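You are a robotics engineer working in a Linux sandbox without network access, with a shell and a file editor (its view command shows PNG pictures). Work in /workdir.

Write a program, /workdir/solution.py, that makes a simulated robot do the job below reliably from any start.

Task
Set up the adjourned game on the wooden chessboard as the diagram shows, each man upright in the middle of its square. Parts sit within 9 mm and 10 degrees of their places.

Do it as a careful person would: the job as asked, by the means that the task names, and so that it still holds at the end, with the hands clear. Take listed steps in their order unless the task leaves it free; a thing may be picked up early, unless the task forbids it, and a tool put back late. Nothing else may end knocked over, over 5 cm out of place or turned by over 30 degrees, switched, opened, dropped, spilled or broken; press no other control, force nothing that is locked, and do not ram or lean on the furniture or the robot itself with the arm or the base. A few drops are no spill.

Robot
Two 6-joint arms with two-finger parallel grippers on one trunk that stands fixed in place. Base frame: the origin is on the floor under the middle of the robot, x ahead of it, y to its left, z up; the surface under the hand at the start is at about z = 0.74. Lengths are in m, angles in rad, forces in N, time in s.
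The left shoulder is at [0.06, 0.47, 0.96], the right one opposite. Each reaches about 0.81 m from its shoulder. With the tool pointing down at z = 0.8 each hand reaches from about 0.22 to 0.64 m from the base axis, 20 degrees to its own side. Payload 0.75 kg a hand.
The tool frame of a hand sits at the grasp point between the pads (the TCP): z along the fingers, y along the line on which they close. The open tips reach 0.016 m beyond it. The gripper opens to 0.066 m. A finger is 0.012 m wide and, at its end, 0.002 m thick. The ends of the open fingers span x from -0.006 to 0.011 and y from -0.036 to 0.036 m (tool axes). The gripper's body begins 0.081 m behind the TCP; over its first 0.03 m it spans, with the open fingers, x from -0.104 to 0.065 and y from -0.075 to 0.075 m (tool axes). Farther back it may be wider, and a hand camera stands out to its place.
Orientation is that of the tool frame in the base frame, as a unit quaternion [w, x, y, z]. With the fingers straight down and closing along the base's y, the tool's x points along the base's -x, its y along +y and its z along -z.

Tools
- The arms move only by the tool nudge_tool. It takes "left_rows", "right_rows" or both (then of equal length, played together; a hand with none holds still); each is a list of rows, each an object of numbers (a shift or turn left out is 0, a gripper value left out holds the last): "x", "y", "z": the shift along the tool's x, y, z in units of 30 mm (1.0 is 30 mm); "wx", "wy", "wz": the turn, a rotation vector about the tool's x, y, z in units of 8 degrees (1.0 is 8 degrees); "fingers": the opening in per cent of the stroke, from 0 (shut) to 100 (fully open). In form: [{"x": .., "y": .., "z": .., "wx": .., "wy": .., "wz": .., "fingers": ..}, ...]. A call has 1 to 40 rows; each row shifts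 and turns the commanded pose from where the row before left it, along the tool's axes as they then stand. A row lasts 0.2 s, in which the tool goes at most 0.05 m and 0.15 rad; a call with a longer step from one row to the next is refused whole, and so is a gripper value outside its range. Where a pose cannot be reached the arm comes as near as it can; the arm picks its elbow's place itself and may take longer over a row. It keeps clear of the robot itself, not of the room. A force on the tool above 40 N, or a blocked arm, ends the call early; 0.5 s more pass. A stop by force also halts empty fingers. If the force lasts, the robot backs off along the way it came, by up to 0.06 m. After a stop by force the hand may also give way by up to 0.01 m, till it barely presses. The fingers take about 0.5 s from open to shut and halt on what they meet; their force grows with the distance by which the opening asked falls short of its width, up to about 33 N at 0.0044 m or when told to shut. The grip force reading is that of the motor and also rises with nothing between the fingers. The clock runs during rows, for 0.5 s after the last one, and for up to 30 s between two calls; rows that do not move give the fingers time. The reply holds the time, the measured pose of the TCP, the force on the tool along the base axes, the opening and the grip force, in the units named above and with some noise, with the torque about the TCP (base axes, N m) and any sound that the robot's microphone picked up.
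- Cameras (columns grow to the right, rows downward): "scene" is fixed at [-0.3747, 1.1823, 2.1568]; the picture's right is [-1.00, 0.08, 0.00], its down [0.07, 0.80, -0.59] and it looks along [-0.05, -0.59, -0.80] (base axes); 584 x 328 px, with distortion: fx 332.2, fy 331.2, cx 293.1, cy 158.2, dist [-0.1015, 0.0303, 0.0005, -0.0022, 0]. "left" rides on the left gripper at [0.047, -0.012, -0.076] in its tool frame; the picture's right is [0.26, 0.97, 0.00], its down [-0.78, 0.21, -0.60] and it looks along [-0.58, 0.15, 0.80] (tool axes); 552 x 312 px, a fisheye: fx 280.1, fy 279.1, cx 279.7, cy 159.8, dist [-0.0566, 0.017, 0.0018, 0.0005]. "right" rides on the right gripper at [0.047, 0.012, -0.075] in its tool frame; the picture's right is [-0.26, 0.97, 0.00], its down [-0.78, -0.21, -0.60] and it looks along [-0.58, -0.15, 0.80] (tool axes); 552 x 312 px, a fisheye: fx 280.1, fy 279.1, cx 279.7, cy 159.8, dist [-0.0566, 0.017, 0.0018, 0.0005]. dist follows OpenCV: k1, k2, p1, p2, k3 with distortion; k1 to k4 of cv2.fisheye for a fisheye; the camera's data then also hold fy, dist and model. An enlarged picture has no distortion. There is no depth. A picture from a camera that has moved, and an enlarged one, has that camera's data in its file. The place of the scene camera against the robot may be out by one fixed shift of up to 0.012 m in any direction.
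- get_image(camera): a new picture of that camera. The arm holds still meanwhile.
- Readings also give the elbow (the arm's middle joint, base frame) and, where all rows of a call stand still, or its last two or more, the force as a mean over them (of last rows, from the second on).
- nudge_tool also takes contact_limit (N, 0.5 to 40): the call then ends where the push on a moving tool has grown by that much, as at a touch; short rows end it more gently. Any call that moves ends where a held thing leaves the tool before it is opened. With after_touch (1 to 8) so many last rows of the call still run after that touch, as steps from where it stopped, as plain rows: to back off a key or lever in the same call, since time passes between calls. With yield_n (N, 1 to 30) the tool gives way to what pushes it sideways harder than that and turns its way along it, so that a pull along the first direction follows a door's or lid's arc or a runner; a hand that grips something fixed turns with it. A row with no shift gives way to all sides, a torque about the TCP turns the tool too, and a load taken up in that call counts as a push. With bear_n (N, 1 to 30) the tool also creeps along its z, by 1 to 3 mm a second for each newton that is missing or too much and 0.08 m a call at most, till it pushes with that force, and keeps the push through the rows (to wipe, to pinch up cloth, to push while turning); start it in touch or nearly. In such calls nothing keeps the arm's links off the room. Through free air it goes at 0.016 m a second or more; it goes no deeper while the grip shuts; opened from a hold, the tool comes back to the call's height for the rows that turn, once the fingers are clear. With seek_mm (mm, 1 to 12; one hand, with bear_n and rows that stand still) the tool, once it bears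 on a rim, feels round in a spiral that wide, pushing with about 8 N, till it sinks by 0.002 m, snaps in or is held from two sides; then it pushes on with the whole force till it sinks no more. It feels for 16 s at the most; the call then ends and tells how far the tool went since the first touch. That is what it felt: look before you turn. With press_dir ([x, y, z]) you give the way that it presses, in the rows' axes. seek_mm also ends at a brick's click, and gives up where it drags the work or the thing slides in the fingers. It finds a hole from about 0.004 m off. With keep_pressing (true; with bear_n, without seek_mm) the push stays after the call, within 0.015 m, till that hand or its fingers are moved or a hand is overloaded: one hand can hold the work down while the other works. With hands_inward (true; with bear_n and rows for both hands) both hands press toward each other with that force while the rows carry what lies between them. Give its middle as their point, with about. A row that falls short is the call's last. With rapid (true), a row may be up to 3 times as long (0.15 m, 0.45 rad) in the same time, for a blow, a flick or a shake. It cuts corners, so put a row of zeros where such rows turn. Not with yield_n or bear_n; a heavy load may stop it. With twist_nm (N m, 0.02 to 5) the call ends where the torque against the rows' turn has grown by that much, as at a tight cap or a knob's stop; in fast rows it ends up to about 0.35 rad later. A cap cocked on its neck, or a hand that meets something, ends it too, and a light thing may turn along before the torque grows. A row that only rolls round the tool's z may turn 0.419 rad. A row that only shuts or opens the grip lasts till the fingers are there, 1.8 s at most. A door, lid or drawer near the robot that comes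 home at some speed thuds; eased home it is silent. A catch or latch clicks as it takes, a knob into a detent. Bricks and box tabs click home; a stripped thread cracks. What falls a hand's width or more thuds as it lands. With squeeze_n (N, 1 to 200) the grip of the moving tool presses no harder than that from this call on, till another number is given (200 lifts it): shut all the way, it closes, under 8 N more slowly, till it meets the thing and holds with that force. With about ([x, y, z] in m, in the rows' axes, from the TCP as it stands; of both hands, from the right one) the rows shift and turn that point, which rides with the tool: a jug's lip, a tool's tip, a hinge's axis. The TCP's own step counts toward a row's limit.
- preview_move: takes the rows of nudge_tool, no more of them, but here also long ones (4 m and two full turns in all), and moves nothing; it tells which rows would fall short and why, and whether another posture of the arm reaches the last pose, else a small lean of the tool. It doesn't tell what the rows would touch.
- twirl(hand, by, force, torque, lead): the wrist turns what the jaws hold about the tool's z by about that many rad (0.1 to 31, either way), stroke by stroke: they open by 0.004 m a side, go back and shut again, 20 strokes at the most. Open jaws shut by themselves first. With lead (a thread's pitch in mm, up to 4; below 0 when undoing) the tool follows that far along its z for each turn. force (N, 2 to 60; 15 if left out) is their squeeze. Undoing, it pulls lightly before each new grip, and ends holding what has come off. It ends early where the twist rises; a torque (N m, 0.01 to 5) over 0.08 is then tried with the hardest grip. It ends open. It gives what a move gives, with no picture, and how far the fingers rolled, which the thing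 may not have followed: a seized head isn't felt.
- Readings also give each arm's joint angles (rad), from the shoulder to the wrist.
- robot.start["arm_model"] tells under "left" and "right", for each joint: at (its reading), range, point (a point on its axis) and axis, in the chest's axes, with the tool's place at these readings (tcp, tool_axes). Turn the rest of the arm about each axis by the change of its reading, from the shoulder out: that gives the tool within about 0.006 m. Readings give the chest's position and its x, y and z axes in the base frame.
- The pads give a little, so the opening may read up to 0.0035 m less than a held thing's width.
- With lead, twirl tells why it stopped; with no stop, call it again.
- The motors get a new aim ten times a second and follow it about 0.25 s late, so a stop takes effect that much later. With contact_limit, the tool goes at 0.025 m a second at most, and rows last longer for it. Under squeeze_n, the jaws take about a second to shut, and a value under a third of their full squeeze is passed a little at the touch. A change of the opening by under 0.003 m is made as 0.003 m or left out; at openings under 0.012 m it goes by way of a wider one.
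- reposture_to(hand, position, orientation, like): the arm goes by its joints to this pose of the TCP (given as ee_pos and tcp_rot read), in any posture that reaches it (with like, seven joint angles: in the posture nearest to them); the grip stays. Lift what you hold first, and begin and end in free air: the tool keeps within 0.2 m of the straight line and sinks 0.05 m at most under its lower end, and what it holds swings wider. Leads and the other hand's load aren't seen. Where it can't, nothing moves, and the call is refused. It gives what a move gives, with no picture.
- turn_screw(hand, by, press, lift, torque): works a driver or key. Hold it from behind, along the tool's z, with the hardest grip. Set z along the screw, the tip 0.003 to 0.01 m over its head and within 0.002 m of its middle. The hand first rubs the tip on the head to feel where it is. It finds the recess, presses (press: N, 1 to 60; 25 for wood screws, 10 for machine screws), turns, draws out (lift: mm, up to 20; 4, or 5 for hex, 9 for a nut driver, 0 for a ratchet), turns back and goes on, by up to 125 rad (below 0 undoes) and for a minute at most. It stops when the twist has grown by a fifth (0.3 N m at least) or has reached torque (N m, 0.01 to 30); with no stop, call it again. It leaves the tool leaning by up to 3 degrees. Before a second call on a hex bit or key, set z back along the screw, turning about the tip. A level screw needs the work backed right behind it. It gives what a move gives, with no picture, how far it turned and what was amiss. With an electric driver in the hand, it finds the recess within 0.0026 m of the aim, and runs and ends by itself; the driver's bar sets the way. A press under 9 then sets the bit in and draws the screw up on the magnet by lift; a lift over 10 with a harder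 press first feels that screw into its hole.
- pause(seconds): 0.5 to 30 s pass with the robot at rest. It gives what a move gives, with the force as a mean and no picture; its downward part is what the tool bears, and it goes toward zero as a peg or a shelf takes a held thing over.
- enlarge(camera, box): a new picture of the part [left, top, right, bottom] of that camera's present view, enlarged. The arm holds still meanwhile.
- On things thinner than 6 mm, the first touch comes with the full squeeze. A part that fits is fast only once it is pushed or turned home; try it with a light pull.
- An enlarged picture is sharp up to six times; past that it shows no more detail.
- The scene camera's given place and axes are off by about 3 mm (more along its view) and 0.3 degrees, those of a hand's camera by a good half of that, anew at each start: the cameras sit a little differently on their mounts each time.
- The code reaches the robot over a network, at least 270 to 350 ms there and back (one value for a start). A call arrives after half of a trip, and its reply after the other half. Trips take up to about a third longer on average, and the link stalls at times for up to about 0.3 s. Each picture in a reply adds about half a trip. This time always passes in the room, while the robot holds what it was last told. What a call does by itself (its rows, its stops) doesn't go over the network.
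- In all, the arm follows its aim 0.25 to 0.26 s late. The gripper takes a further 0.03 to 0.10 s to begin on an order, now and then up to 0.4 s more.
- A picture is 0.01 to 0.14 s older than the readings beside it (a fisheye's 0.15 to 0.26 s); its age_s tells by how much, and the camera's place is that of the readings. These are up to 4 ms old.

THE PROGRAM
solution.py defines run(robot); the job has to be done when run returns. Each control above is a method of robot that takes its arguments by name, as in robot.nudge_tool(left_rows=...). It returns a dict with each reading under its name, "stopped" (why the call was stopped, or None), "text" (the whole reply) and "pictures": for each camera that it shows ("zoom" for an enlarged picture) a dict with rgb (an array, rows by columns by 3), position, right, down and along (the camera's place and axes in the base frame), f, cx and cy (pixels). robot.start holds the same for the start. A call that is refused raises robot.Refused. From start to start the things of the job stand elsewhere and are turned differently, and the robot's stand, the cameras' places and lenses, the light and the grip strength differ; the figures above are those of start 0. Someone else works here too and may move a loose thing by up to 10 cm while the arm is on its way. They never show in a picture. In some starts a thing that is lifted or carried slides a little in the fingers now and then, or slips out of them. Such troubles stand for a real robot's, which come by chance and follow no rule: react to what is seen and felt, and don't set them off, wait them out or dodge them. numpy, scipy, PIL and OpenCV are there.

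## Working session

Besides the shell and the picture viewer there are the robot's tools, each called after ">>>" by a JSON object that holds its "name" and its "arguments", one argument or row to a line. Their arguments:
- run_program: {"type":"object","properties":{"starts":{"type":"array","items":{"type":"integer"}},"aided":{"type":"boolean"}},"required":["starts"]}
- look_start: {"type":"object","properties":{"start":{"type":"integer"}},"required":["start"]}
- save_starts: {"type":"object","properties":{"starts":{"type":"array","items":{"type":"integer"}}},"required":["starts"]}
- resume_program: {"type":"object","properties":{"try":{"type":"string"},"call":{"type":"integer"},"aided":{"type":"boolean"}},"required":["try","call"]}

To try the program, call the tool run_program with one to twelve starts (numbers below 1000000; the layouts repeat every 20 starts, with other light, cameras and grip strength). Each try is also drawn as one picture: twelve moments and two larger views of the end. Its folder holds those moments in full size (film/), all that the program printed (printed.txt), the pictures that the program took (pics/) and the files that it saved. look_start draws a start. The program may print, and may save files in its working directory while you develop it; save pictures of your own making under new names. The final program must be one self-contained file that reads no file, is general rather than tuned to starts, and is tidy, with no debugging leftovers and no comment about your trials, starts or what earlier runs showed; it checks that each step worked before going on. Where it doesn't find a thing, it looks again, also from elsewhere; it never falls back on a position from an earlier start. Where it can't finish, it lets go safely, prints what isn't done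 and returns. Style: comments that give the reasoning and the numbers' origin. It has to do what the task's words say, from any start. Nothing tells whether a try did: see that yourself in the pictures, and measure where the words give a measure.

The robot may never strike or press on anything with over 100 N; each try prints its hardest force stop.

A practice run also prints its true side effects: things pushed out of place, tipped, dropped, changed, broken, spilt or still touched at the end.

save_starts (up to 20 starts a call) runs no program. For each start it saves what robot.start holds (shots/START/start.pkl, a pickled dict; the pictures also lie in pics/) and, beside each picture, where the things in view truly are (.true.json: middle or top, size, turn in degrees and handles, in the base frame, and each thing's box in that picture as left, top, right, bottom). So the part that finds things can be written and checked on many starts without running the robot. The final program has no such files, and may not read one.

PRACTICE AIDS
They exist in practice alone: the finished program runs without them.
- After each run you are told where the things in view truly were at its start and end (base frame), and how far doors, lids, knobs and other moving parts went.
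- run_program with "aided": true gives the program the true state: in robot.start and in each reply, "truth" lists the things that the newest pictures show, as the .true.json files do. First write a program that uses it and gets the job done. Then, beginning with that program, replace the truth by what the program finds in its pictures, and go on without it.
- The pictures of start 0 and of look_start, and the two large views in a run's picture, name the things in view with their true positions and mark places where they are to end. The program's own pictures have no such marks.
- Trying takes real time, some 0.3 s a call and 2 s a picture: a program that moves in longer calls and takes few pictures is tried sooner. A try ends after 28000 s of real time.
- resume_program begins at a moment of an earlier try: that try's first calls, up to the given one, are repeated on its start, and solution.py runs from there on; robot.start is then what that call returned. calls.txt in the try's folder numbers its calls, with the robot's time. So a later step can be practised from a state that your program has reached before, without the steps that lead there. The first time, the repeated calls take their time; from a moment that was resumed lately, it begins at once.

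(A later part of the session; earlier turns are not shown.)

View /workdir/out/a.png

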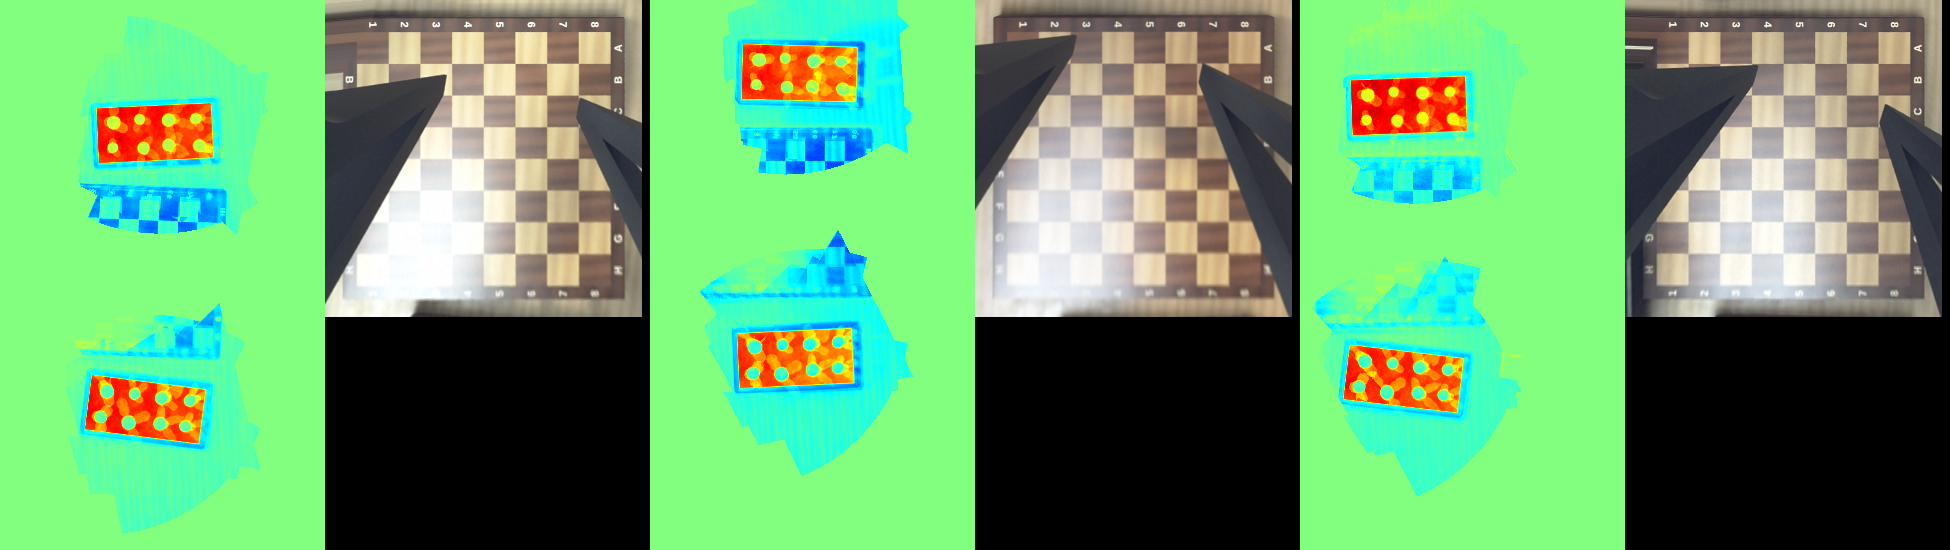

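```bash
cd /workdir && ls -la src dev && cat src/10_geometry.py src/20_view.py
```

```text
dev:
total 144
drwxr-xr-x  2 agent agent 4096 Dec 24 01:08 .
drwxr-xr-x 10 agent agent 4096 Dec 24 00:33 ..
-rw-r--r--  1 agent agent  699 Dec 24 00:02 an1.py
-rw-r--r--  1 agent agent  237 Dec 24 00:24 an10.py
-rw-r--r--  1 agent agent  958 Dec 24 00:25 an11.py
-rw-r--r--  1 agent agent 1569 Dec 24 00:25 an12.py
-rw-r--r--  1 agent agent  701 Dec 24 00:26 an13.py
-rw-r--r--  1 agent agent  577 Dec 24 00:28 an14.py
-rw-r--r--  1 agent agent 1152 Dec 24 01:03 an15.py
-rw-r--r--  1 agent agent  682 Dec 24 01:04 an16.py
-rw-r--r--  1 agent agent 2259 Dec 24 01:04 an17.py
-rw-r--r--  1 agent agent 1197 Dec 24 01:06 an18.py
-rw-r--r--  1 agent agent  874 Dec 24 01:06 an19.py
-rw-r--r--  1 agent agent  802 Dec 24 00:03 an2.py
-rw-r--r--  1 agent agent 1029 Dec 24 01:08 an20.py
-rw-r--r--  1 agent agent 2347 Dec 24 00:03 an3.py
-rw-r--r--  1 agent agent 1989 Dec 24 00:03 an4.py
-rw-r--r--  1 agent agent 1366 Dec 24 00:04 an5.py
-rw-r--r--  1 agent agent 1181 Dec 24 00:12 an6.py
-rw-r--r--  1 agent agent 1005 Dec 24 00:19 an7.py
-rw-r--r--  1 agent agent  985 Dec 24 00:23 an8.py
-rw-r--r--  1 agent agent 1553 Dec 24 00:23 an9.py
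-rw-r--r--  1 agent agent  724 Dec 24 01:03 calls.py
-rw-r--r--  1 agent agent 1312 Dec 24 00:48 common.py
-rw-r--r--  1 agent agent 3419 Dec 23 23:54 kin0.py
-rw-r--r--  1 agent agent 2979 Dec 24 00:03 lat0.py
-rw-r--r--  1 agent agent  958 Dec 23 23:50 list.py
-rw-r--r--  1 agent agent 1633 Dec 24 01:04 load.py
-rw-r--r--  1 agent agent  351 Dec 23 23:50 mont.py
-rw-r--r--  1 agent agent  367 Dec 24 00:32 show.py
-rw-r--r--  1 agent agent  515 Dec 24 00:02 viz.py
-rw-r--r--  1 agent agent 4076 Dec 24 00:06 x_collect.py
-rw-r--r--  1 agent agent 2121 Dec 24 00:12 x_ctl.py
-rw-r--r--  1 agent agent 1773 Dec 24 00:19 x_ctl2.py
-rw-r--r--  1 agent agent 5895 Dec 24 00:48 x_grasp.py

src:
total 68
drwxr-xr-x  2 agent agent  4096 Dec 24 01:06 .
drwxr-xr-x 10 agent agent  4096 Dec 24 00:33 ..
-rw-r--r--  1 agent agent  3657 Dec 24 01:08 10_geometry.py
-rw-r--r--  1 agent agent  9336 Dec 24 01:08 20_view.py
-rw-r--r--  1 agent agent 15982 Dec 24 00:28 30_arm.py
-rw-r--r--  1 agent agent  5183 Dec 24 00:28 40_board.py
-rw-r--r--  1 agent agent  5918 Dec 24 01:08 45_diagram.py
-rw-r--r--  1 agent agent  9246 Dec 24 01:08 50_men.py
import collections
import copy
import itertools

import cv2
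import numpy as np
from scipy import ndimage, optimize
from scipy.spatial.transform import Rotation

MM = 0.001
DEG = np.pi / 180
UP = np.array([0.0, 0.0, 1.0])


class Trouble(Exception):
    """A step did not work; the text tells what was seen or felt."""


# ---------------------------------------------------------------------------
# Geometry
# ---------------------------------------------------------------------------

def turn(vector):
    """The rotation matrix of a rotation vector."""
    return cv2.Rodrigues(np.asarray(vector, float))[0]


def turn_vector(rot):
    return Rotation.from_matrix(rot).as_rotvec()


def norm(v):
    return np.linalg.norm(v, axis=-1)


def unit(v):
    return v / (norm(v)[..., None] + 1e-12)


def wrap(angle):
    return (angle + np.pi) % (2 * np.pi) - np.pi


def level(heading):
    """The level unit vector that points along this heading."""
    return np.array([np.cos(heading), np.sin(heading), 0.0])


def heading_of(v):
    return np.arctan2(v[1], v[0])


def angle_about(axis, a, b):
    """The turn about an axis that brings a into line with b."""
    return np.arctan2(np.linalg.det([axis, a, b]), a @ b - (axis @ a) * (axis @ b))


def hand_axes(heading, lean):
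    """Tool axes with the fingers closing along a level line.

    The hand's camera faces along the heading, and the fingertips swing that
    way from straight down by the lean.
    """
    return turn(UP * heading) @ turn([0, -lean, 0]) @ np.diag([-1.0, 1.0, -1.0])


class Pose:
    """A place and axes; `a @ b` chains poses or carries points out of a's frame."""

    def __init__(self, pos=(0, 0, 0), rot=np.eye(3)):
        self.pos, self.rot = np.array(pos, float), np.array(rot, float)

    def __matmul__(self, other):
        if isinstance(other, Pose):
            return Pose(self @ other.pos, self.rot @ other.rot)
        return np.asarray(other, float) @ self.rot.T + self.pos

    def inverse(self):
        return Pose(-self.pos @ self.rot, self.rot.T)

    def shifted(self, by):
        return Pose(self.pos + by, self.rot)

    def spun(self, angle):
        return Pose(self.pos, self.rot @ turn(UP * angle))

    def step_to(self, other):
        """The shift and turn (base axes) that lead to the other pose."""
        return np.r_[other.pos - self.pos, turn_vector(other.rot @ self.rot.T)]

    def stepped(self, step):
        return Pose(self.pos + step[:3], turn(step[3:]) @ self.rot)


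def swing(point, vector):
    """The motion that turns by a rotation vector about a point."""
    rot = turn(vector)
    return Pose(point - rot @ point, rot)


def flat_grid(xs, ys):
    """Points in the plane z = 0: one row for each y."""
    return np.stack([*np.meshgrid(xs, ys), np.zeros((len(ys), len(xs)))], axis=-1)


def level_grid(half, step):
    """Shifts that fill a level square."""
    line = (np.arange(round(2 * half / step)) + 0.5) * step - half
    return flat_grid(line, line).reshape(-1, 3)


def sample(image, pixels):
    """The image's values at pixel places of any array shape, interpolated."""
    flat = np.asarray(pixels, np.float32).reshape(-1, 2)
    table = np.zeros((len(flat) // 256 + 1, 256, 2), np.float32)
    table.reshape(-1, 2)[:len(flat)] = flat
    values = cv2.remap(image, table, None, cv2.INTER_LINEAR, borderMode=cv2.BORDER_REPLICATE)
    channels = image.shape[2:]
    return values.reshape(-1, *channels)[:len(flat)].reshape(np.shape(pixels)[:-1] + channels)


def mapped(homography, points):
    full = np.asarray(points, float) @ homography[:, :2].T + homography[:, 2]
    return full[..., :2] / full[..., 2:]


# ---------------------------------------------------------------------------
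# Pictures and chequered patterns in them
# ---------------------------------------------------------------------------

def hulls(sections):
    """The outlines of a body's convex parts, one between each two of its cross-sections."""
    whole = np.rint(sections).astype(np.int32)
    return [cv2.convexHull(whole[i:i + 2].reshape(-1, 2)) for i in range(len(whole) - 1)]


DIL = 7
HUE, DARK, BLUR, G0, KT = 5, 60, 1.2, 0.006, 12


def clearness(across, along):
    """From 0 to 1, by the squared slopes of colour across a line and along it."""
    return across / (across + KT * along + G0 ** 2)


def slopes_of_colour(rgb):
    """How brightness and two hues change along x and along y: six channels.

    Logarithms make an edge in the shade count like one in the light. Hue
    is grainier than brightness, but a shadow doesn't change it.
    """
    mix = np.float32([[1, 1, 1], [HUE, -HUE, 0], [HUE / 2, HUE / 2, -HUE]]) / 3
    colour = cv2.GaussianBlur(cv2.transform(np.log(rgb + DARK), mix), (0, 0), BLUR)
    return np.dstack([cv2.Sobel(colour, cv2.CV_32F, *order) / 8 for order in ((1, 0), (0, 1))])


def edge_maps(slopes):
    """For 12 directions of the normal: how clear an edge there is within a few pixels."""
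    by_x, by_y = slopes[..., :3], slopes[..., 3:]
    xx, xy, yy = (by_x * by_x).sum(axis=2), (by_x * by_y).sum(axis=2), (by_y * by_y).sum(axis=2)
    disc = cv2.getStructuringElement(cv2.MORPH_ELLIPSE, (DIL, DIL))
    maps = []
    for angle in np.arange(12) * np.pi / 12:
        x, y, _ = level(angle).tolist()
        across = np.maximum(xx * x * x + 2 * xy * x * y + yy * y * y, 0)
        beside = [np.roll(across, (side * round(y), side * round(x)), (0, 1)) for side in (-1, 1)]
        edges = (across >= np.maximum(*beside)) * clearness(across, xx + yy - across)
        maps.append(cv2.blur(cv2.dilate(edges, disc), (3, 3)))
    return np.array(maps)


class View:
    """An enlarged picture (so without distortion) and where it was taken from."""

    def __init__(self, picture, pose):
        self.rgb = np.asarray(picture["rgb"], np.float32)
        self.gray = self.rgb.mean(axis=2)
        self.slopes_of_colour = slopes_of_colour(self.rgb)
        self.edge_maps = edge_maps(self.slopes_of_colour)
        self.focal = picture["f"]
        self.centre = np.array([picture["cx"], picture["cy"]])
        self.pose = pose
        # 1 where the picture shows the room, 0 at its rim and on the fingers.
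        self.clear = np.zeros(self.gray.shape, np.float32)
        self.clear[3:-3, 3:-3] = 1

    def project(self, points):
        local = (np.asarray(points) - self.pose.pos) @ self.pose.rot
        return self.centre + self.focal * local[..., :2] / np.maximum(local[..., 2:], MM)

    def slopes(self, points, about):
        """How the points' pixels change as they shift, and turn about a point: n x 2 x 6."""
        small, ways = 1e-5, np.eye(3)[:, None]
        changes = np.r_[ways + 0 * points, np.cross(ways, points - about)]
        return (self.project(points + small * changes) - self.project(points)).transpose(1, 2, 0) / small

    def on_level(self, pixels, z):
        """Where the rays through these pixels meet the level plane at height z."""
        flat = (np.asarray(pixels) - self.centre) / self.focal
        rays = flat @ self.pose.rot[:, :2].T + self.pose.rot[:, 2]
        return self.pose.pos + rays * (z - self.pose.pos[2]) / np.minimum(rays[..., 2:], -1e-3)

    def shows(self, points):
        return sample(self.clear, self.project(points)) > 0.99

    def hide(self, sections, margin):
        """Marks what a body covers, and a margin (rad) round it, as not seen."""
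        for hull in hulls(np.clip(self.project(sections), -2e4, 2e4)):
            cv2.fillConvexPoly(self.clear, hull, 0)
            cv2.polylines(self.clear, [hull], True, 0, int(2 * margin * self.focal) + 1)

    def without(self, men):
        """The same picture with these men marked as not seen."""
        view = copy.copy(self)
        view.clear = self.clear.copy()
        for man in men:
            if self.shows(man.points).any():
                view.hide(man.pose @ man.kind.sections, margin=0.005)
        return view

    def plane_pose(self, points, pixels):
        """The pose, in the camera's frame, of a plane with these points on it."""
        lens = np.array([[self.focal, 0, self.centre[0]], [0, self.focal, self.centre[1]], [0, 0, 1]])
        points = np.c_[points, np.zeros(len(points))]
        _, rot, pos = cv2.solvePnP(points, pixels, lens, None, flags=cv2.SOLVEPNP_SQPNP)
        rot, pos = cv2.solvePnPRefineLM(points, pixels, lens, None, rot, pos)
        return Pose(pos[:, 0], turn(rot))


def find_crossings(gray):
    """Points where four squares meet: their pixels and the two edges' directions."""
    blurred = cv2.GaussianBlur(gray, (0, 0), 2.0)
    xx, yy, xy = (cv2.Sobel(blurred, cv2.CV_32F, *order) for order in ((2, 0), (0, 2), (1, 1)))
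    saddle = np.sqrt(np.maximum(xy * xy - xx * yy, 0))[6:-6, 6:-6]
    rows, columns = np.nonzero((saddle == cv2.dilate(saddle, np.ones((7, 7)))) & (saddle > 0.8))
    strongest = np.argsort(-saddle[rows, columns])[:2500]
    if len(strongest) == 0:
        return np.zeros((3, 0, 2))
    soft = cv2.GaussianBlur(gray, (0, 0), 1.0)
    pixels = np.float32(np.c_[columns, rows][strongest, None] + 6)
    until = (cv2.TERM_CRITERIA_COUNT + cv2.TERM_CRITERIA_EPS, 20, 0.01)
    pixels = cv2.cornerSubPix(soft, pixels, (4, 4), (-1, -1), until)[:, 0].astype(float)
    # A ring round a true crossing looks the same after half a turn, and
    # changes once from dark to light in that half.
    angles = np.arange(32) * np.pi / 16
    ring = sample(soft, pixels[:, None] + 5 * np.c_[np.cos(angles), np.sin(angles)])
    even, odd = ring[:, :16] + ring[:, 16:], ring[:, :16] - ring[:, 16:]
    even -= (even.max(axis=1, keepdims=True) + even.min(axis=1, keepdims=True)) / 2
    after = np.roll(even, -1, axis=1)
    rises, falls = (even <= 0) & (after > 0), (even > 0) & (after <= 0)
    contrast = even.std(axis=1)
    good = (norm(odd) / 4 < 0.35 * contrast) & (rises.sum(axis=1) == 1) & (contrast > 3)
    edges = []
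    for change in (rises, falls):
        at = np.arange(len(pixels)), change.argmax(axis=1)
        angle = (at[1] + even[at] / (even[at] - after[at] + 1e-9)) * np.pi / 16
        edges.append(np.c_[np.cos(angle), np.sin(angle)][good])
    return pixels[good], edges[0], edges[1]


def first_square(seed, pixels, edges, free):
    """Four crossings round one square, anticlockwise as seen, or None."""
    offsets = pixels - pixels[seed]
    lengths, ways = norm(offsets), unit(offsets)
    near = []
    for own, other in (edges, edges[::-1]):
        # The next crossing along an edge has its dark and light sides swapped.
        fits = (np.abs(ways @ own[seed]) > 0.985) & (np.abs((ways * other).sum(axis=1)) > 0.985)
        choice = np.flatnonzero(fits & free & (lengths > 9))
        if len(choice) == 0:
            return None
        near.append(choice[lengths[choice].argmin()])
    if np.linalg.det(offsets[near]) > 0:
        near.reverse()
    misses = norm(offsets - offsets[near].sum(axis=0))
    corners = [seed, *near, misses.argmin()]
    if misses.min() > 0.3 * lengths[near].min() or len(set(corners)) < 4:
        return None
    return dict(zip([(0, 0), (1, 0), (0, 1), (1, 1)], corners))


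def find_chequers(gray):
    """Each chequered patch as (whole-number places on its grid, pixels), largest first."""
    pixels, *edges = find_crossings(gray)
    free = np.ones(len(pixels), bool)
    patches = []
    for seed in range(len(pixels)):
        members = first_square(seed, pixels, edges, free) if free[seed] else None
        while members:
            places, chosen = np.array(list(members), float), list(members.values())
            # Crossings are found to 0.1 px; one that is 0.8 px off is a stray.
            method = cv2.RANSAC if len(chosen) >= 9 else 0
            homography, kept = cv2.findHomography(places, pixels[chosen], method, 0.8)
            if homography is None or abs(np.linalg.det(homography)) < 1e-6:
                break
            exact = mapped(np.linalg.inv(homography), pixels)
            whole = np.rint(exact)
            beside = np.abs(whole[:, None] - places).max(axis=2).min(axis=1) <= (2 if method else 1)
            fits = free & beside & (np.abs(exact - whole).max(axis=1) < (0.06 if method else 0.1))
            grown = {**{tuple(whole[i]): i for i in np.flatnonzero(fits)}, **members}
            if len(grown) == len(members):
                kept = kept[:, 0] > 0
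                if method and kept.sum() >= 9:
                    patches.append((places[kept], pixels[chosen][kept]))
                    free[chosen] = False
                break
            members = grown
    return sorted(patches, key=lambda patch: -len(patch[0]))


def grid_middle(places):
    """The middle one of a chessboard's 7 x 7 crossings, if the patch spans them all."""
    middle = []
    for along in places.T:
        lines, counts = np.unique(along, return_counts=True)
        lines = lines[counts >= 2]
        if len(lines) == 0 or np.ptp(lines) != 6:
            return None
        middle.append(lines[0] + 3)
    return np.array(middle)
```

```bash
cd /workdir && cat src/30_arm.py src/40_board.py
```

```text
# ---------------------------------------------------------------------------
# The hand's shape (tool axes)
# ---------------------------------------------------------------------------

STROKE = 66 * MM
CAMERA_AT = np.array([47.15, 12.4, -75.55]) * MM    # the right one's; the left is its mirror
PAD = np.array([3.4, 0, 11.5]) * MM                 # the middle of the fingertips' grip
# A finger, measured in its camera's pictures. Each line has z, the span in x,
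# and the span in y counted from the tip's inner face.
FINGER = np.array([[-81, -32, 32, 9, 42],
                   [-53, -26, 26, 8, 29],
                   [-20, -13, 17, 4.4, 14.5],
                   [0, -6, 12, 2, 6.5],
                   [16, -1.3, 8.3, 0, 2]]) * MM
# The gripper's body as the robot's description gives it, drawn out to the wrist.
BODY = np.array([[-104, -75, -200], [65, 75, -81]]) * MM


def box_corners(low, high):
    return np.array(list(itertools.product(*zip(low, high))))


def finger_corners(opening, side):
    """The four corners of each of a finger's cross-sections."""
    return np.array([[(x, side * (opening / 2 + y), line[0]) for x in line[1:3] for y in line[3:]]
                     for line in FINGER])


def gap_to_hand(points, opening):
    """How near points in the tool's frame come to the fingers or the body."""
    x, y, z = points.T
    y = np.abs(y) - opening / 2
    low, high, inner, outer = (np.interp(z, FINGER[:, 0], edge) for edge in FINGER.T[1:])
    finger = np.c_[np.maximum(low - x, x - high), np.maximum(inner - y, y - outer), z - FINGER[-1, 0]]
    body = np.maximum(BODY[0] - points, points - BODY[1])
    return norm(np.maximum([finger, body], 0)).min(initial=1)


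# ---------------------------------------------------------------------------
# The arms
# ---------------------------------------------------------------------------

JOINTS = [0, 1, 3, 4, 5, 6]    # the third of the seven listed joints is fixed

# Measured by bringing each joint to one command from either side: it sags
# in step with its load, and friction stops it short by FRICTION (rad) and a
# share that grows with the load. Loads are counted as levers, in metres.
FRICTION = np.array([5, 3, 3, 2, 1, 5]) / 1000
FRICTION_BY_LOAD = 0.0155
SAG_BY_LOAD = 0.029


class Stopped(Trouble):
    """The robot ended a move early."""


class Chain:
    """An arm's kinematics, with errors that make the real arm differ from the model.

    The errors are a small shift and turn before each joint and of the
    camera's mount (7 x 6 numbers), and each joint's give under its load (6).
    """

    def __init__(self, model, chest):
        self.zero = np.array(model["at"])[JOINTS]
        self.limits = np.array(model["range"])[JOINTS]
        self.points = chest @ np.array(model["point"])[JOINTS]
        self.axes = unit(np.array(model["axis"])[JOINTS] @ chest.rot.T)
        tool_axes = Rotation.from_matrix(np.array(model["tool_axes"]).T).as_matrix()
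        self.tool = chest @ Pose(model["tcp"], tool_axes)
        self.set_errors(np.zeros(48))

    def set_errors(self, errors):
        self.errors = errors
        *self.flaws, last = (swing(point, error[3:]).shifted(error[:3]) for point, error
                             in zip([*self.points, self.tool.pos], errors[:42].reshape(7, 6)))
        self.mount_flaw = self.tool.inverse() @ last @ self.tool

    def spread(self):
        """How large the errors may be, as a covariance.

        The robot's description speaks of 2 to 6 degrees and some millimetres:
        the degrees go to the joints' zeros, the millimetres to the arm's foot
        and the camera's mount, and the links between are nearly right.
        """
        loose, tight = np.repeat([3 * MM, 0.3 * DEG], 3), np.repeat([0.1 * MM, 0.03 * DEG], 3)
        spread = np.diag(np.r_[loose, np.tile(tight, 5), loose, [0.02] * 6] ** 2)
        for joint, (axis, size) in enumerate(zip(self.axes, [1, 1, 1, 3, 2, 2])):
            block = slice(6 * joint + 3, 6 * joint + 6)
            spread[block, block] += np.outer(axis, axis) * (size * DEG) ** 2
        return spread

    def walk(self, angles):
        """The tool's pose; the turn and place of each joint and the tool; the joints' axes."""
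        frame, rots, places = Pose(), [], []
        for flaw, point, axis, angle in zip(self.flaws, self.points, self.axes, angles - self.zero):
            frame = frame @ flaw
            rots.append(frame.rot)
            places.append(frame @ point)
            frame = frame @ swing(point, axis * angle)
        tool = frame @ self.tool
        axes = np.einsum("jab,jb->ja", rots, self.axes)
        return tool, np.array([*rots, frame.rot]), np.array([*places, tool.pos]), axes

    def loads(self, angles):
        """Each joint's lever to the hand's weight; the shoulder bears the elbow's too."""
        tool, _, places, axes = self.walk(angles)
        levers = (places[4] + tool.pos) / 2 - places[:6]
        levers[1] += places[2] - places[1]
        return axes[:, 1] * levers[:, 0] - axes[:, 0] * levers[:, 1]

    def state(self, angles):
        """The tool's pose and its derivatives by the joint angles and by the errors."""
        loads = self.loads(angles)
        tool, rots, places, axes = self.walk(angles + self.errors[42:] * loads)
        by_angle = np.c_[np.cross(axes, tool.pos - places[:6]), axes].T
        by_flaw = np.zeros((6, 7, 6))
        by_flaw[:3, :, :3] = by_flaw[3:, :, 3:] = rots.transpose(1, 0, 2)
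        by_flaw[:3, :, 3:] = np.cross(rots.transpose(0, 2, 1),
                                      (tool.pos - places)[:, None]).transpose(2, 0, 1)
        return tool, by_angle, np.c_[by_flaw.reshape(6, 42), by_angle * loads]

    def pose(self, angles):
        return self.walk(angles + self.errors[42:] * self.loads(angles))[0]

    def drawn_to(self, angles, pose, by_place, by_axes):
        """Joint angles between the given ones and those of a pose, weighted against 1."""
        tool, by_angle, _ = self.state(angles)
        weighted = by_angle.T * np.repeat([by_place, by_axes], 3) ** 2
        return angles + np.linalg.solve(weighted @ by_angle + np.eye(6), weighted @ tool.step_to(pose))

    def posture(self, goal, bend=0.3):
        """The flawless arm's joint angles at a pose, elbow up, or None.

        Elbow and wrist have to keep a bend (rad): where they are straight, a
        small step of the hand takes a wide swing of the joints.
        """
        axes, (shoulder, elbow, wrist) = self.axes, self.points[[1, 2, 4]]
        motion = goal @ self.tool.inverse()
        upper, fore, reach = elbow - shoulder, wrist - elbow, motion @ wrist - shoulder
        stretch = (reach @ reach - upper @ upper - fore @ fore) / (2 * norm(upper) * norm(fore))
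        if abs(stretch) > np.cos(bend):
            return None
        by = np.zeros(6)
        by[0] = angle_about(axes[0], wrist - shoulder, reach)
        by[2] = np.arccos(stretch) - angle_about(axes[2], upper, fore)
        by[1] = angle_about(axes[1], upper + turn(axes[2] * by[2]) @ fore, reach @ turn(axes[0] * by[0]))
        rest = turn(-axes[1] * (by[1] + by[2])) @ turn(-axes[0] * by[0]) @ motion.rot
        pitch = np.arccos(np.clip(axes[3] @ rest @ axes[5], -1, 1))
        by[4] = pitch - angle_about(axes[4], axes[3], axes[5])
        by[3] = angle_about(axes[3], turn(axes[4] * by[4]) @ axes[5], rest @ axes[5])
        by[5] = angle_about(axes[5], turn(axes[3] * by[3]) @ axes[4] @ rest, axes[4])
        angles = wrap(self.zero + by)
        spare = np.minimum(angles - self.limits[:, 0], self.limits[:, 1] - angles).min()
        return angles if pitch > bend and spare > bend / 2 else None


def camera_pose(picture):
    axes = np.c_[picture["right"], picture["down"], picture["along"]]
    return Pose(picture["position"], Rotation.from_matrix(axes).as_matrix())


class Arm:
    """One arm with its hand and camera. Its poses are true ones, not readings."""

    def __init__(self, robot, side):
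        self.robot, self.side = robot, side
        self.other = None
        start = robot.start
        chest = Pose(start["chest position"], np.array(start["chest axes"]).T)
        self.as_read = Chain(start["arm_model"][side], chest)
        self.real = Chain(start["arm_model"][side], chest)
        self.shoulder = self.as_read.points[1]
        self.take_readings(start)
        self.command = self.as_read.pose(self.angles)
        # For each joint: how far the robot's command has drifted from ours,
        # its sag by load and a factor on its friction; and their covariance.
        self.drive = np.tile([0, SAG_BY_LOAD, 1], (6, 1))
        self.drive_doubt = np.tile(np.diag([0.004, 0.01, 0.3]) ** 2, (6, 1, 1))
        self.lens = start["pictures"][side]
        told = camera_pose(self.lens)
        self.told_mount = Pose(CAMERA_AT * [1, -np.sign(self.shoulder[1]), 1],
                               self.as_read.tool.rot.T @ told.rot)
        # The camera's told place is out by one fixed shift along the base axes.
        self.told_shift = told.pos - (self.command @ self.told_mount).pos

    def take_readings(self, reply):
        w, x, y, z = reply[self.side + "_tcp_rot"]
        read = Pose(reply[self.side + "_ee_pos"], Rotation.from_quat([x, y, z, w]).as_matrix())
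        angles = np.array(reply[self.side + "_joint angles"])[JOINTS]
        # The angles (to 0.5 mrad), the place (0.1 mm) and the axes (1 mrad)
        # are rounded apart, so together they tell more than each alone.
        self.angles = self.as_read.drawn_to(angles, read, 5, 0.5)
        self.opening = reply[self.side + "_opening"]

    @property
    def pose(self):
        return self.real.pose(self.angles)

    @property
    def mount(self):
        return self.real.mount_flaw @ self.told_mount

    def outward(self, point):
        """The heading from the shoulder to a point."""
        return heading_of(point - self.shoulder)

    def line(self, start, goal, pace):
        """Joint angles, one set a row, that take the TCP straight to a pose, or None.

        The wrist's joints go evenly, which keeps them from ever being
        straight; the other three keep the TCP on its line.
        """
        end = self.as_read.posture(goal, bend=0.15)
        if end is None:
            return None
        for _ in range(6):
            end = self.real.drawn_to(end, goal, 300, 100)
        first = self.real.pose(start).pos
        count = int(max(norm(goal.pos - first) / pace, np.abs(end - start).max() / 0.12)) + 1
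        path = []
        for share in np.arange(1, count + 1) / count:
            angles = start + share * (end - start)
            for _ in range(4):
                tool, by_angle, _ = self.real.state(angles)
                miss = first + share * (goal.pos - first) - tool.pos
                angles[:3] += np.clip(np.linalg.solve(by_angle[:3, :3], miss), -0.3, 0.3)
            if norm(miss) > 2 * MM:
                return None
            path.append(angles)
        return path

    def send(self, rows, **options):
        reply = self.robot.nudge_tool(**{self.side + "_rows": rows}, **options)
        self.take_readings(reply)
        self.other.take_readings(reply)
        return reply

    def rows_for(self, commands):
        """Rows that lead the commanded pose through these joint angles."""
        rows, at = [], self.command
        for angles in commands:
            step = at.step_to(self.as_read.pose(angles))
            parts = int(max(norm(step[:3]) / 0.049, norm(step[3:]) / 0.148)) + 1
            for _ in range(parts):
                units = np.r_[step[:3] @ at.rot / 0.03, step[3:] @ at.rot / (8 * DEG)] / parts
                rows.append(dict(zip(("x", "y", "z", "wx", "wy", "wz"), map(float, units))))
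                at = at.stepped(step / parts)
        return rows

    def drive_terms(self, angles, ways):
        loads = self.as_read.loads(angles)
        return np.c_[np.ones(6), loads, -ways * (FRICTION + FRICTION_BY_LOAD * np.abs(loads))]

    def command_for(self, angles, ways=0):
        """The command that lets joints going these ways (+1, -1) come to rest at these angles."""
        return angles - (self.drive_terms(angles, ways) * self.drive).sum(axis=1)

    def follow(self, *legs):
        """Goes along lists of joint angles, making up for the joints' sag and friction."""
        commands, end = [], self.angles
        for leg in legs:
            ways = np.clip(np.diff([end, *leg], axis=0) / 0.0006, -1, 1)
            commands += [self.command_for(angles, way) for angles, way in zip(leg, ways)]
            commands.append(commands[-1])    # lets the joints catch up, so no corner is cut
            end = leg[-1]
        # The last row takes away the joints' lead, so that they don't creep on.
        eased = self.command_for(end)
        rows = self.rows_for([*commands, eased])
        for first in range(0, len(rows), 40):
            why = self.send(rows[first:first + 40])["stopped"]
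            if why:
                self.command = self.as_read.pose(self.command_for(self.angles))
                self.drive_doubt[:, 0, 0] += 0.015 ** 2
                raise Stopped(f"the {self.side} arm was stopped: {why}")
        # A Kalman filter learns from where the joints that had to move came
        # to rest. That scatters by 2 mrad, and the command drifts by 0.7 a call.
        self.drive_doubt[:, 0, 0] += 0.0007 ** 2
        terms = self.drive_terms(end, ways[-1])
        for joint in np.flatnonzero(np.abs(ways[-1]) == 1):
            shared = self.drive_doubt[joint] @ terms[joint]
            gain = shared / (terms[joint] @ shared + 0.002 ** 2)
            self.drive[joint] += gain * (self.angles - end)[joint]
            self.drive_doubt[joint] -= np.outer(gain, shared)
        self.command = self.as_read.pose(eased + self.drive[:, 0])
        self.drive[:, 0] = 0

    def move(self, goal, pace=0.03):
        """Goes straight to a pose, by at most `pace` metres a row."""
        path = self.line(self.angles, goal, pace)
        if path is None:
            raise Trouble(f"the {self.side} arm can't reach {goal.pos.round(3)}")
        self.follow(path)

    def settle(self, goal, within=1.2 * MM):
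        """Goes slowly to a pose nearby, and again while the readings show a miss."""
        for _ in range(4):
            if norm(self.pose @ PAD - goal @ PAD) < within:
                return
            self.move(goal, pace=0.008)
        if norm(self.pose @ PAD - goal @ PAD) > within + 3 * MM:
            raise Trouble(f"the {self.side} hand stays short of {goal.pos.round(3)}")

    def set_fingers(self, opening, **options):
        self.send([{"fingers": float(np.clip(100 * opening / STROKE, 0, 100))}], **options)

    def look(self, at=None, width=1.3):
        """An enlarged picture about `width` rad across, toward a point or straight ahead."""
        lens, camera = self.lens, self.pose @ self.mount
        way = UP if at is None else unit(camera.inverse() @ at)
        # In a fisheye the distance from the picture's middle goes with the angle.
        middle = [lens["cx"], lens["cy"]] + lens["f"] * np.arccos(way[2]) * unit(way[:2])
        size = np.array(lens["rgb"].shape[1::-1])
        middle = np.clip(middle, 10, size - 10)
        half = np.minimum(lens["f"] * width / 2, np.minimum(middle, size - middle))
        box = [int(edge) for edge in np.r_[middle - half, middle + half]]
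        return self.view_of(self.robot.enlarge(camera=self.side, box=box)["pictures"]["zoom"])

    def view_of(self, picture):
        # The picture's own pose is a fresher reading of the hand than the last move's.
        told = camera_pose(picture).shifted(-self.told_shift) @ self.told_mount.inverse()
        self.angles = self.as_read.drawn_to(self.angles, told, 20, 20)
        hand = self.pose
        view = View(picture, hand @ self.mount)
        for side in (-1, 1):
            view.hide(hand @ finger_corners(self.opening, side), margin=0.015)
        return view


# ---------------------------------------------------------------------------
# The wooden board, which also serves to calibrate the arms
# ---------------------------------------------------------------------------

TABLE_Z = 0.74            # from the robot's description
SQUARE = 38 * MM          # measured: a board of 340 mm with a border of 18 mm
BOARD_HALF = 170 * MM
BOARD_THICK = 13 * MM


class Board:
    """The board's pose (x toward its far side, z up) and the sightings that it rests on."""

    def __init__(self, arms):
        self.arms = arms
        self.pose = None
        self.sightings = []    # (arm, its joint angles, its camera's pose in the board's frame)

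    def patch_in(self, view):
        """The level chequered patch at table height: (places, its pose to the camera)."""
        for places, pixels in find_chequers(view.gray):
            seen = view.plane_pose(places * SQUARE, pixels)
            middle = view.pose @ seen @ np.r_[places.mean(axis=0) * SQUARE, 0]
            if (view.pose @ seen).rot[2, 2] > np.cos(12 * DEG) and abs(middle[2] - TABLE_Z) < 0.07:
                return places, seen
        return None, None

    def find(self, arm):
        """Looks for the board till one picture shows all of its rows and files."""
        spots = [np.array([x, y, TABLE_Z]) for x in (0.4, 0.55) for y in (0, 0.15, -0.15)]
        for attempt in range(10):
            view = arm.look(width=1.6)
            places, seen = self.patch_in(view)
            if places is None:
                spot = spots[attempt % len(spots)]
            else:
                middle = grid_middle(places)
                patch = view.pose @ seen
                spot = patch @ np.r_[(places.mean(axis=0) if middle is None else middle) * SQUARE, 0]
                if middle is not None:
                    quarters = np.rint(heading_of(patch.rot[:, 0]) / (90 * DEG))
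                    seen = seen @ Pose(np.r_[middle * SQUARE, 0], turn(-UP * quarters * 90 * DEG))
                    self.pose = Pose(spot, turn(UP * heading_of((view.pose @ seen).rot[:, 0])))
                    self.sight(arm, view)
                    return
            heading = arm.outward(spot)
            out = min(norm((spot - arm.shoulder)[:2]) - 0.2, 0.45) - 0.03 * (attempt % 3)
            place = np.r_[(arm.shoulder + out * level(heading))[:2], TABLE_Z + 0.33]
            arm.move(Pose(place, hand_axes(heading, 12 * DEG)))
        raise Trouble("the wooden board was not found")

    def sight(self, arm, view):
        """Adds what a picture shows of the board. Gives the hand's miss, or None."""
        places, seen = self.patch_in(view)
        if places is None or len(places) < 12:
            return None
        # The patch doesn't tell which squares it has; the hand's place does,
        # which is known to much less than half a square.
        hand = self.pose.inverse() @ arm.pose
        own = (arm.mount @ seen).inverse()
        quarters = np.rint(turn_vector(hand.rot @ own.rot.T)[2] / (90 * DEG))
        own = Pose(rot=turn(UP * quarters * 90 * DEG)) @ own
        own = own.shifted(np.rint((hand.pos - own.pos) / SQUARE) * [SQUARE, SQUARE, 0])
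        # Crossings are good to about 0.2 px, and the joints' readings to 0.4 mrad.
        crossings = view.pose @ seen @ np.c_[places * SQUARE, np.zeros(len(places))]
        slopes = view.slopes(crossings, arm.pose.pos).reshape(-1, 6) / 0.2
        by_angle = arm.real.state(arm.angles)[1] * 0.0004
        doubt = np.linalg.inv(slopes.T @ slopes) + by_angle @ by_angle.T
        self.sightings.append((arm, arm.angles, own @ arm.mount, np.linalg.inv(doubt)))
        self.adjust()
        return hand.step_to(own)

    def adjust(self):
        """Fits both arms' errors and the board's place and turn to all sightings."""
        prior = np.zeros((100, 100))
        blocks = {arm: slice(48 * i, 48 * i + 48) for i, arm in enumerate(self.arms)}
        for arm, block in blocks.items():
            prior[block, block] = np.linalg.inv(arm.real.spread())
        for round_number in range(4):
            normal = prior.copy()
            pull = -prior @ np.concatenate([*(arm.real.errors for arm in self.arms), np.zeros(4)])
            for arm, angles, camera, weight in self.sightings:
                tool, _, by_error = arm.real.state(angles)
                seen = self.pose @ camera @ arm.mount.inverse()
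                slope = np.zeros((6, 100))
                slope[:, blocks[arm]] = by_error
                slope[:3, 96:99] = -np.eye(3)
                slope[:, 99] = -np.r_[np.cross(UP, seen.pos - self.pose.pos), UP]
                miss = tool.step_to(seen)
                # Once the fit has settled, a sighting that stays far off counts less.
                trust = 1 if round_number < 2 else 1 / (1 + miss @ weight @ miss / 20)
                normal += trust * slope.T @ weight @ slope
                pull += trust * slope.T @ weight @ miss
            step = np.linalg.solve(normal, pull)
            for arm, block in blocks.items():
                arm.real.set_errors(arm.real.errors + step[block])
            self.pose = self.pose.stepped(np.r_[step[96:99], UP * step[99]])
```

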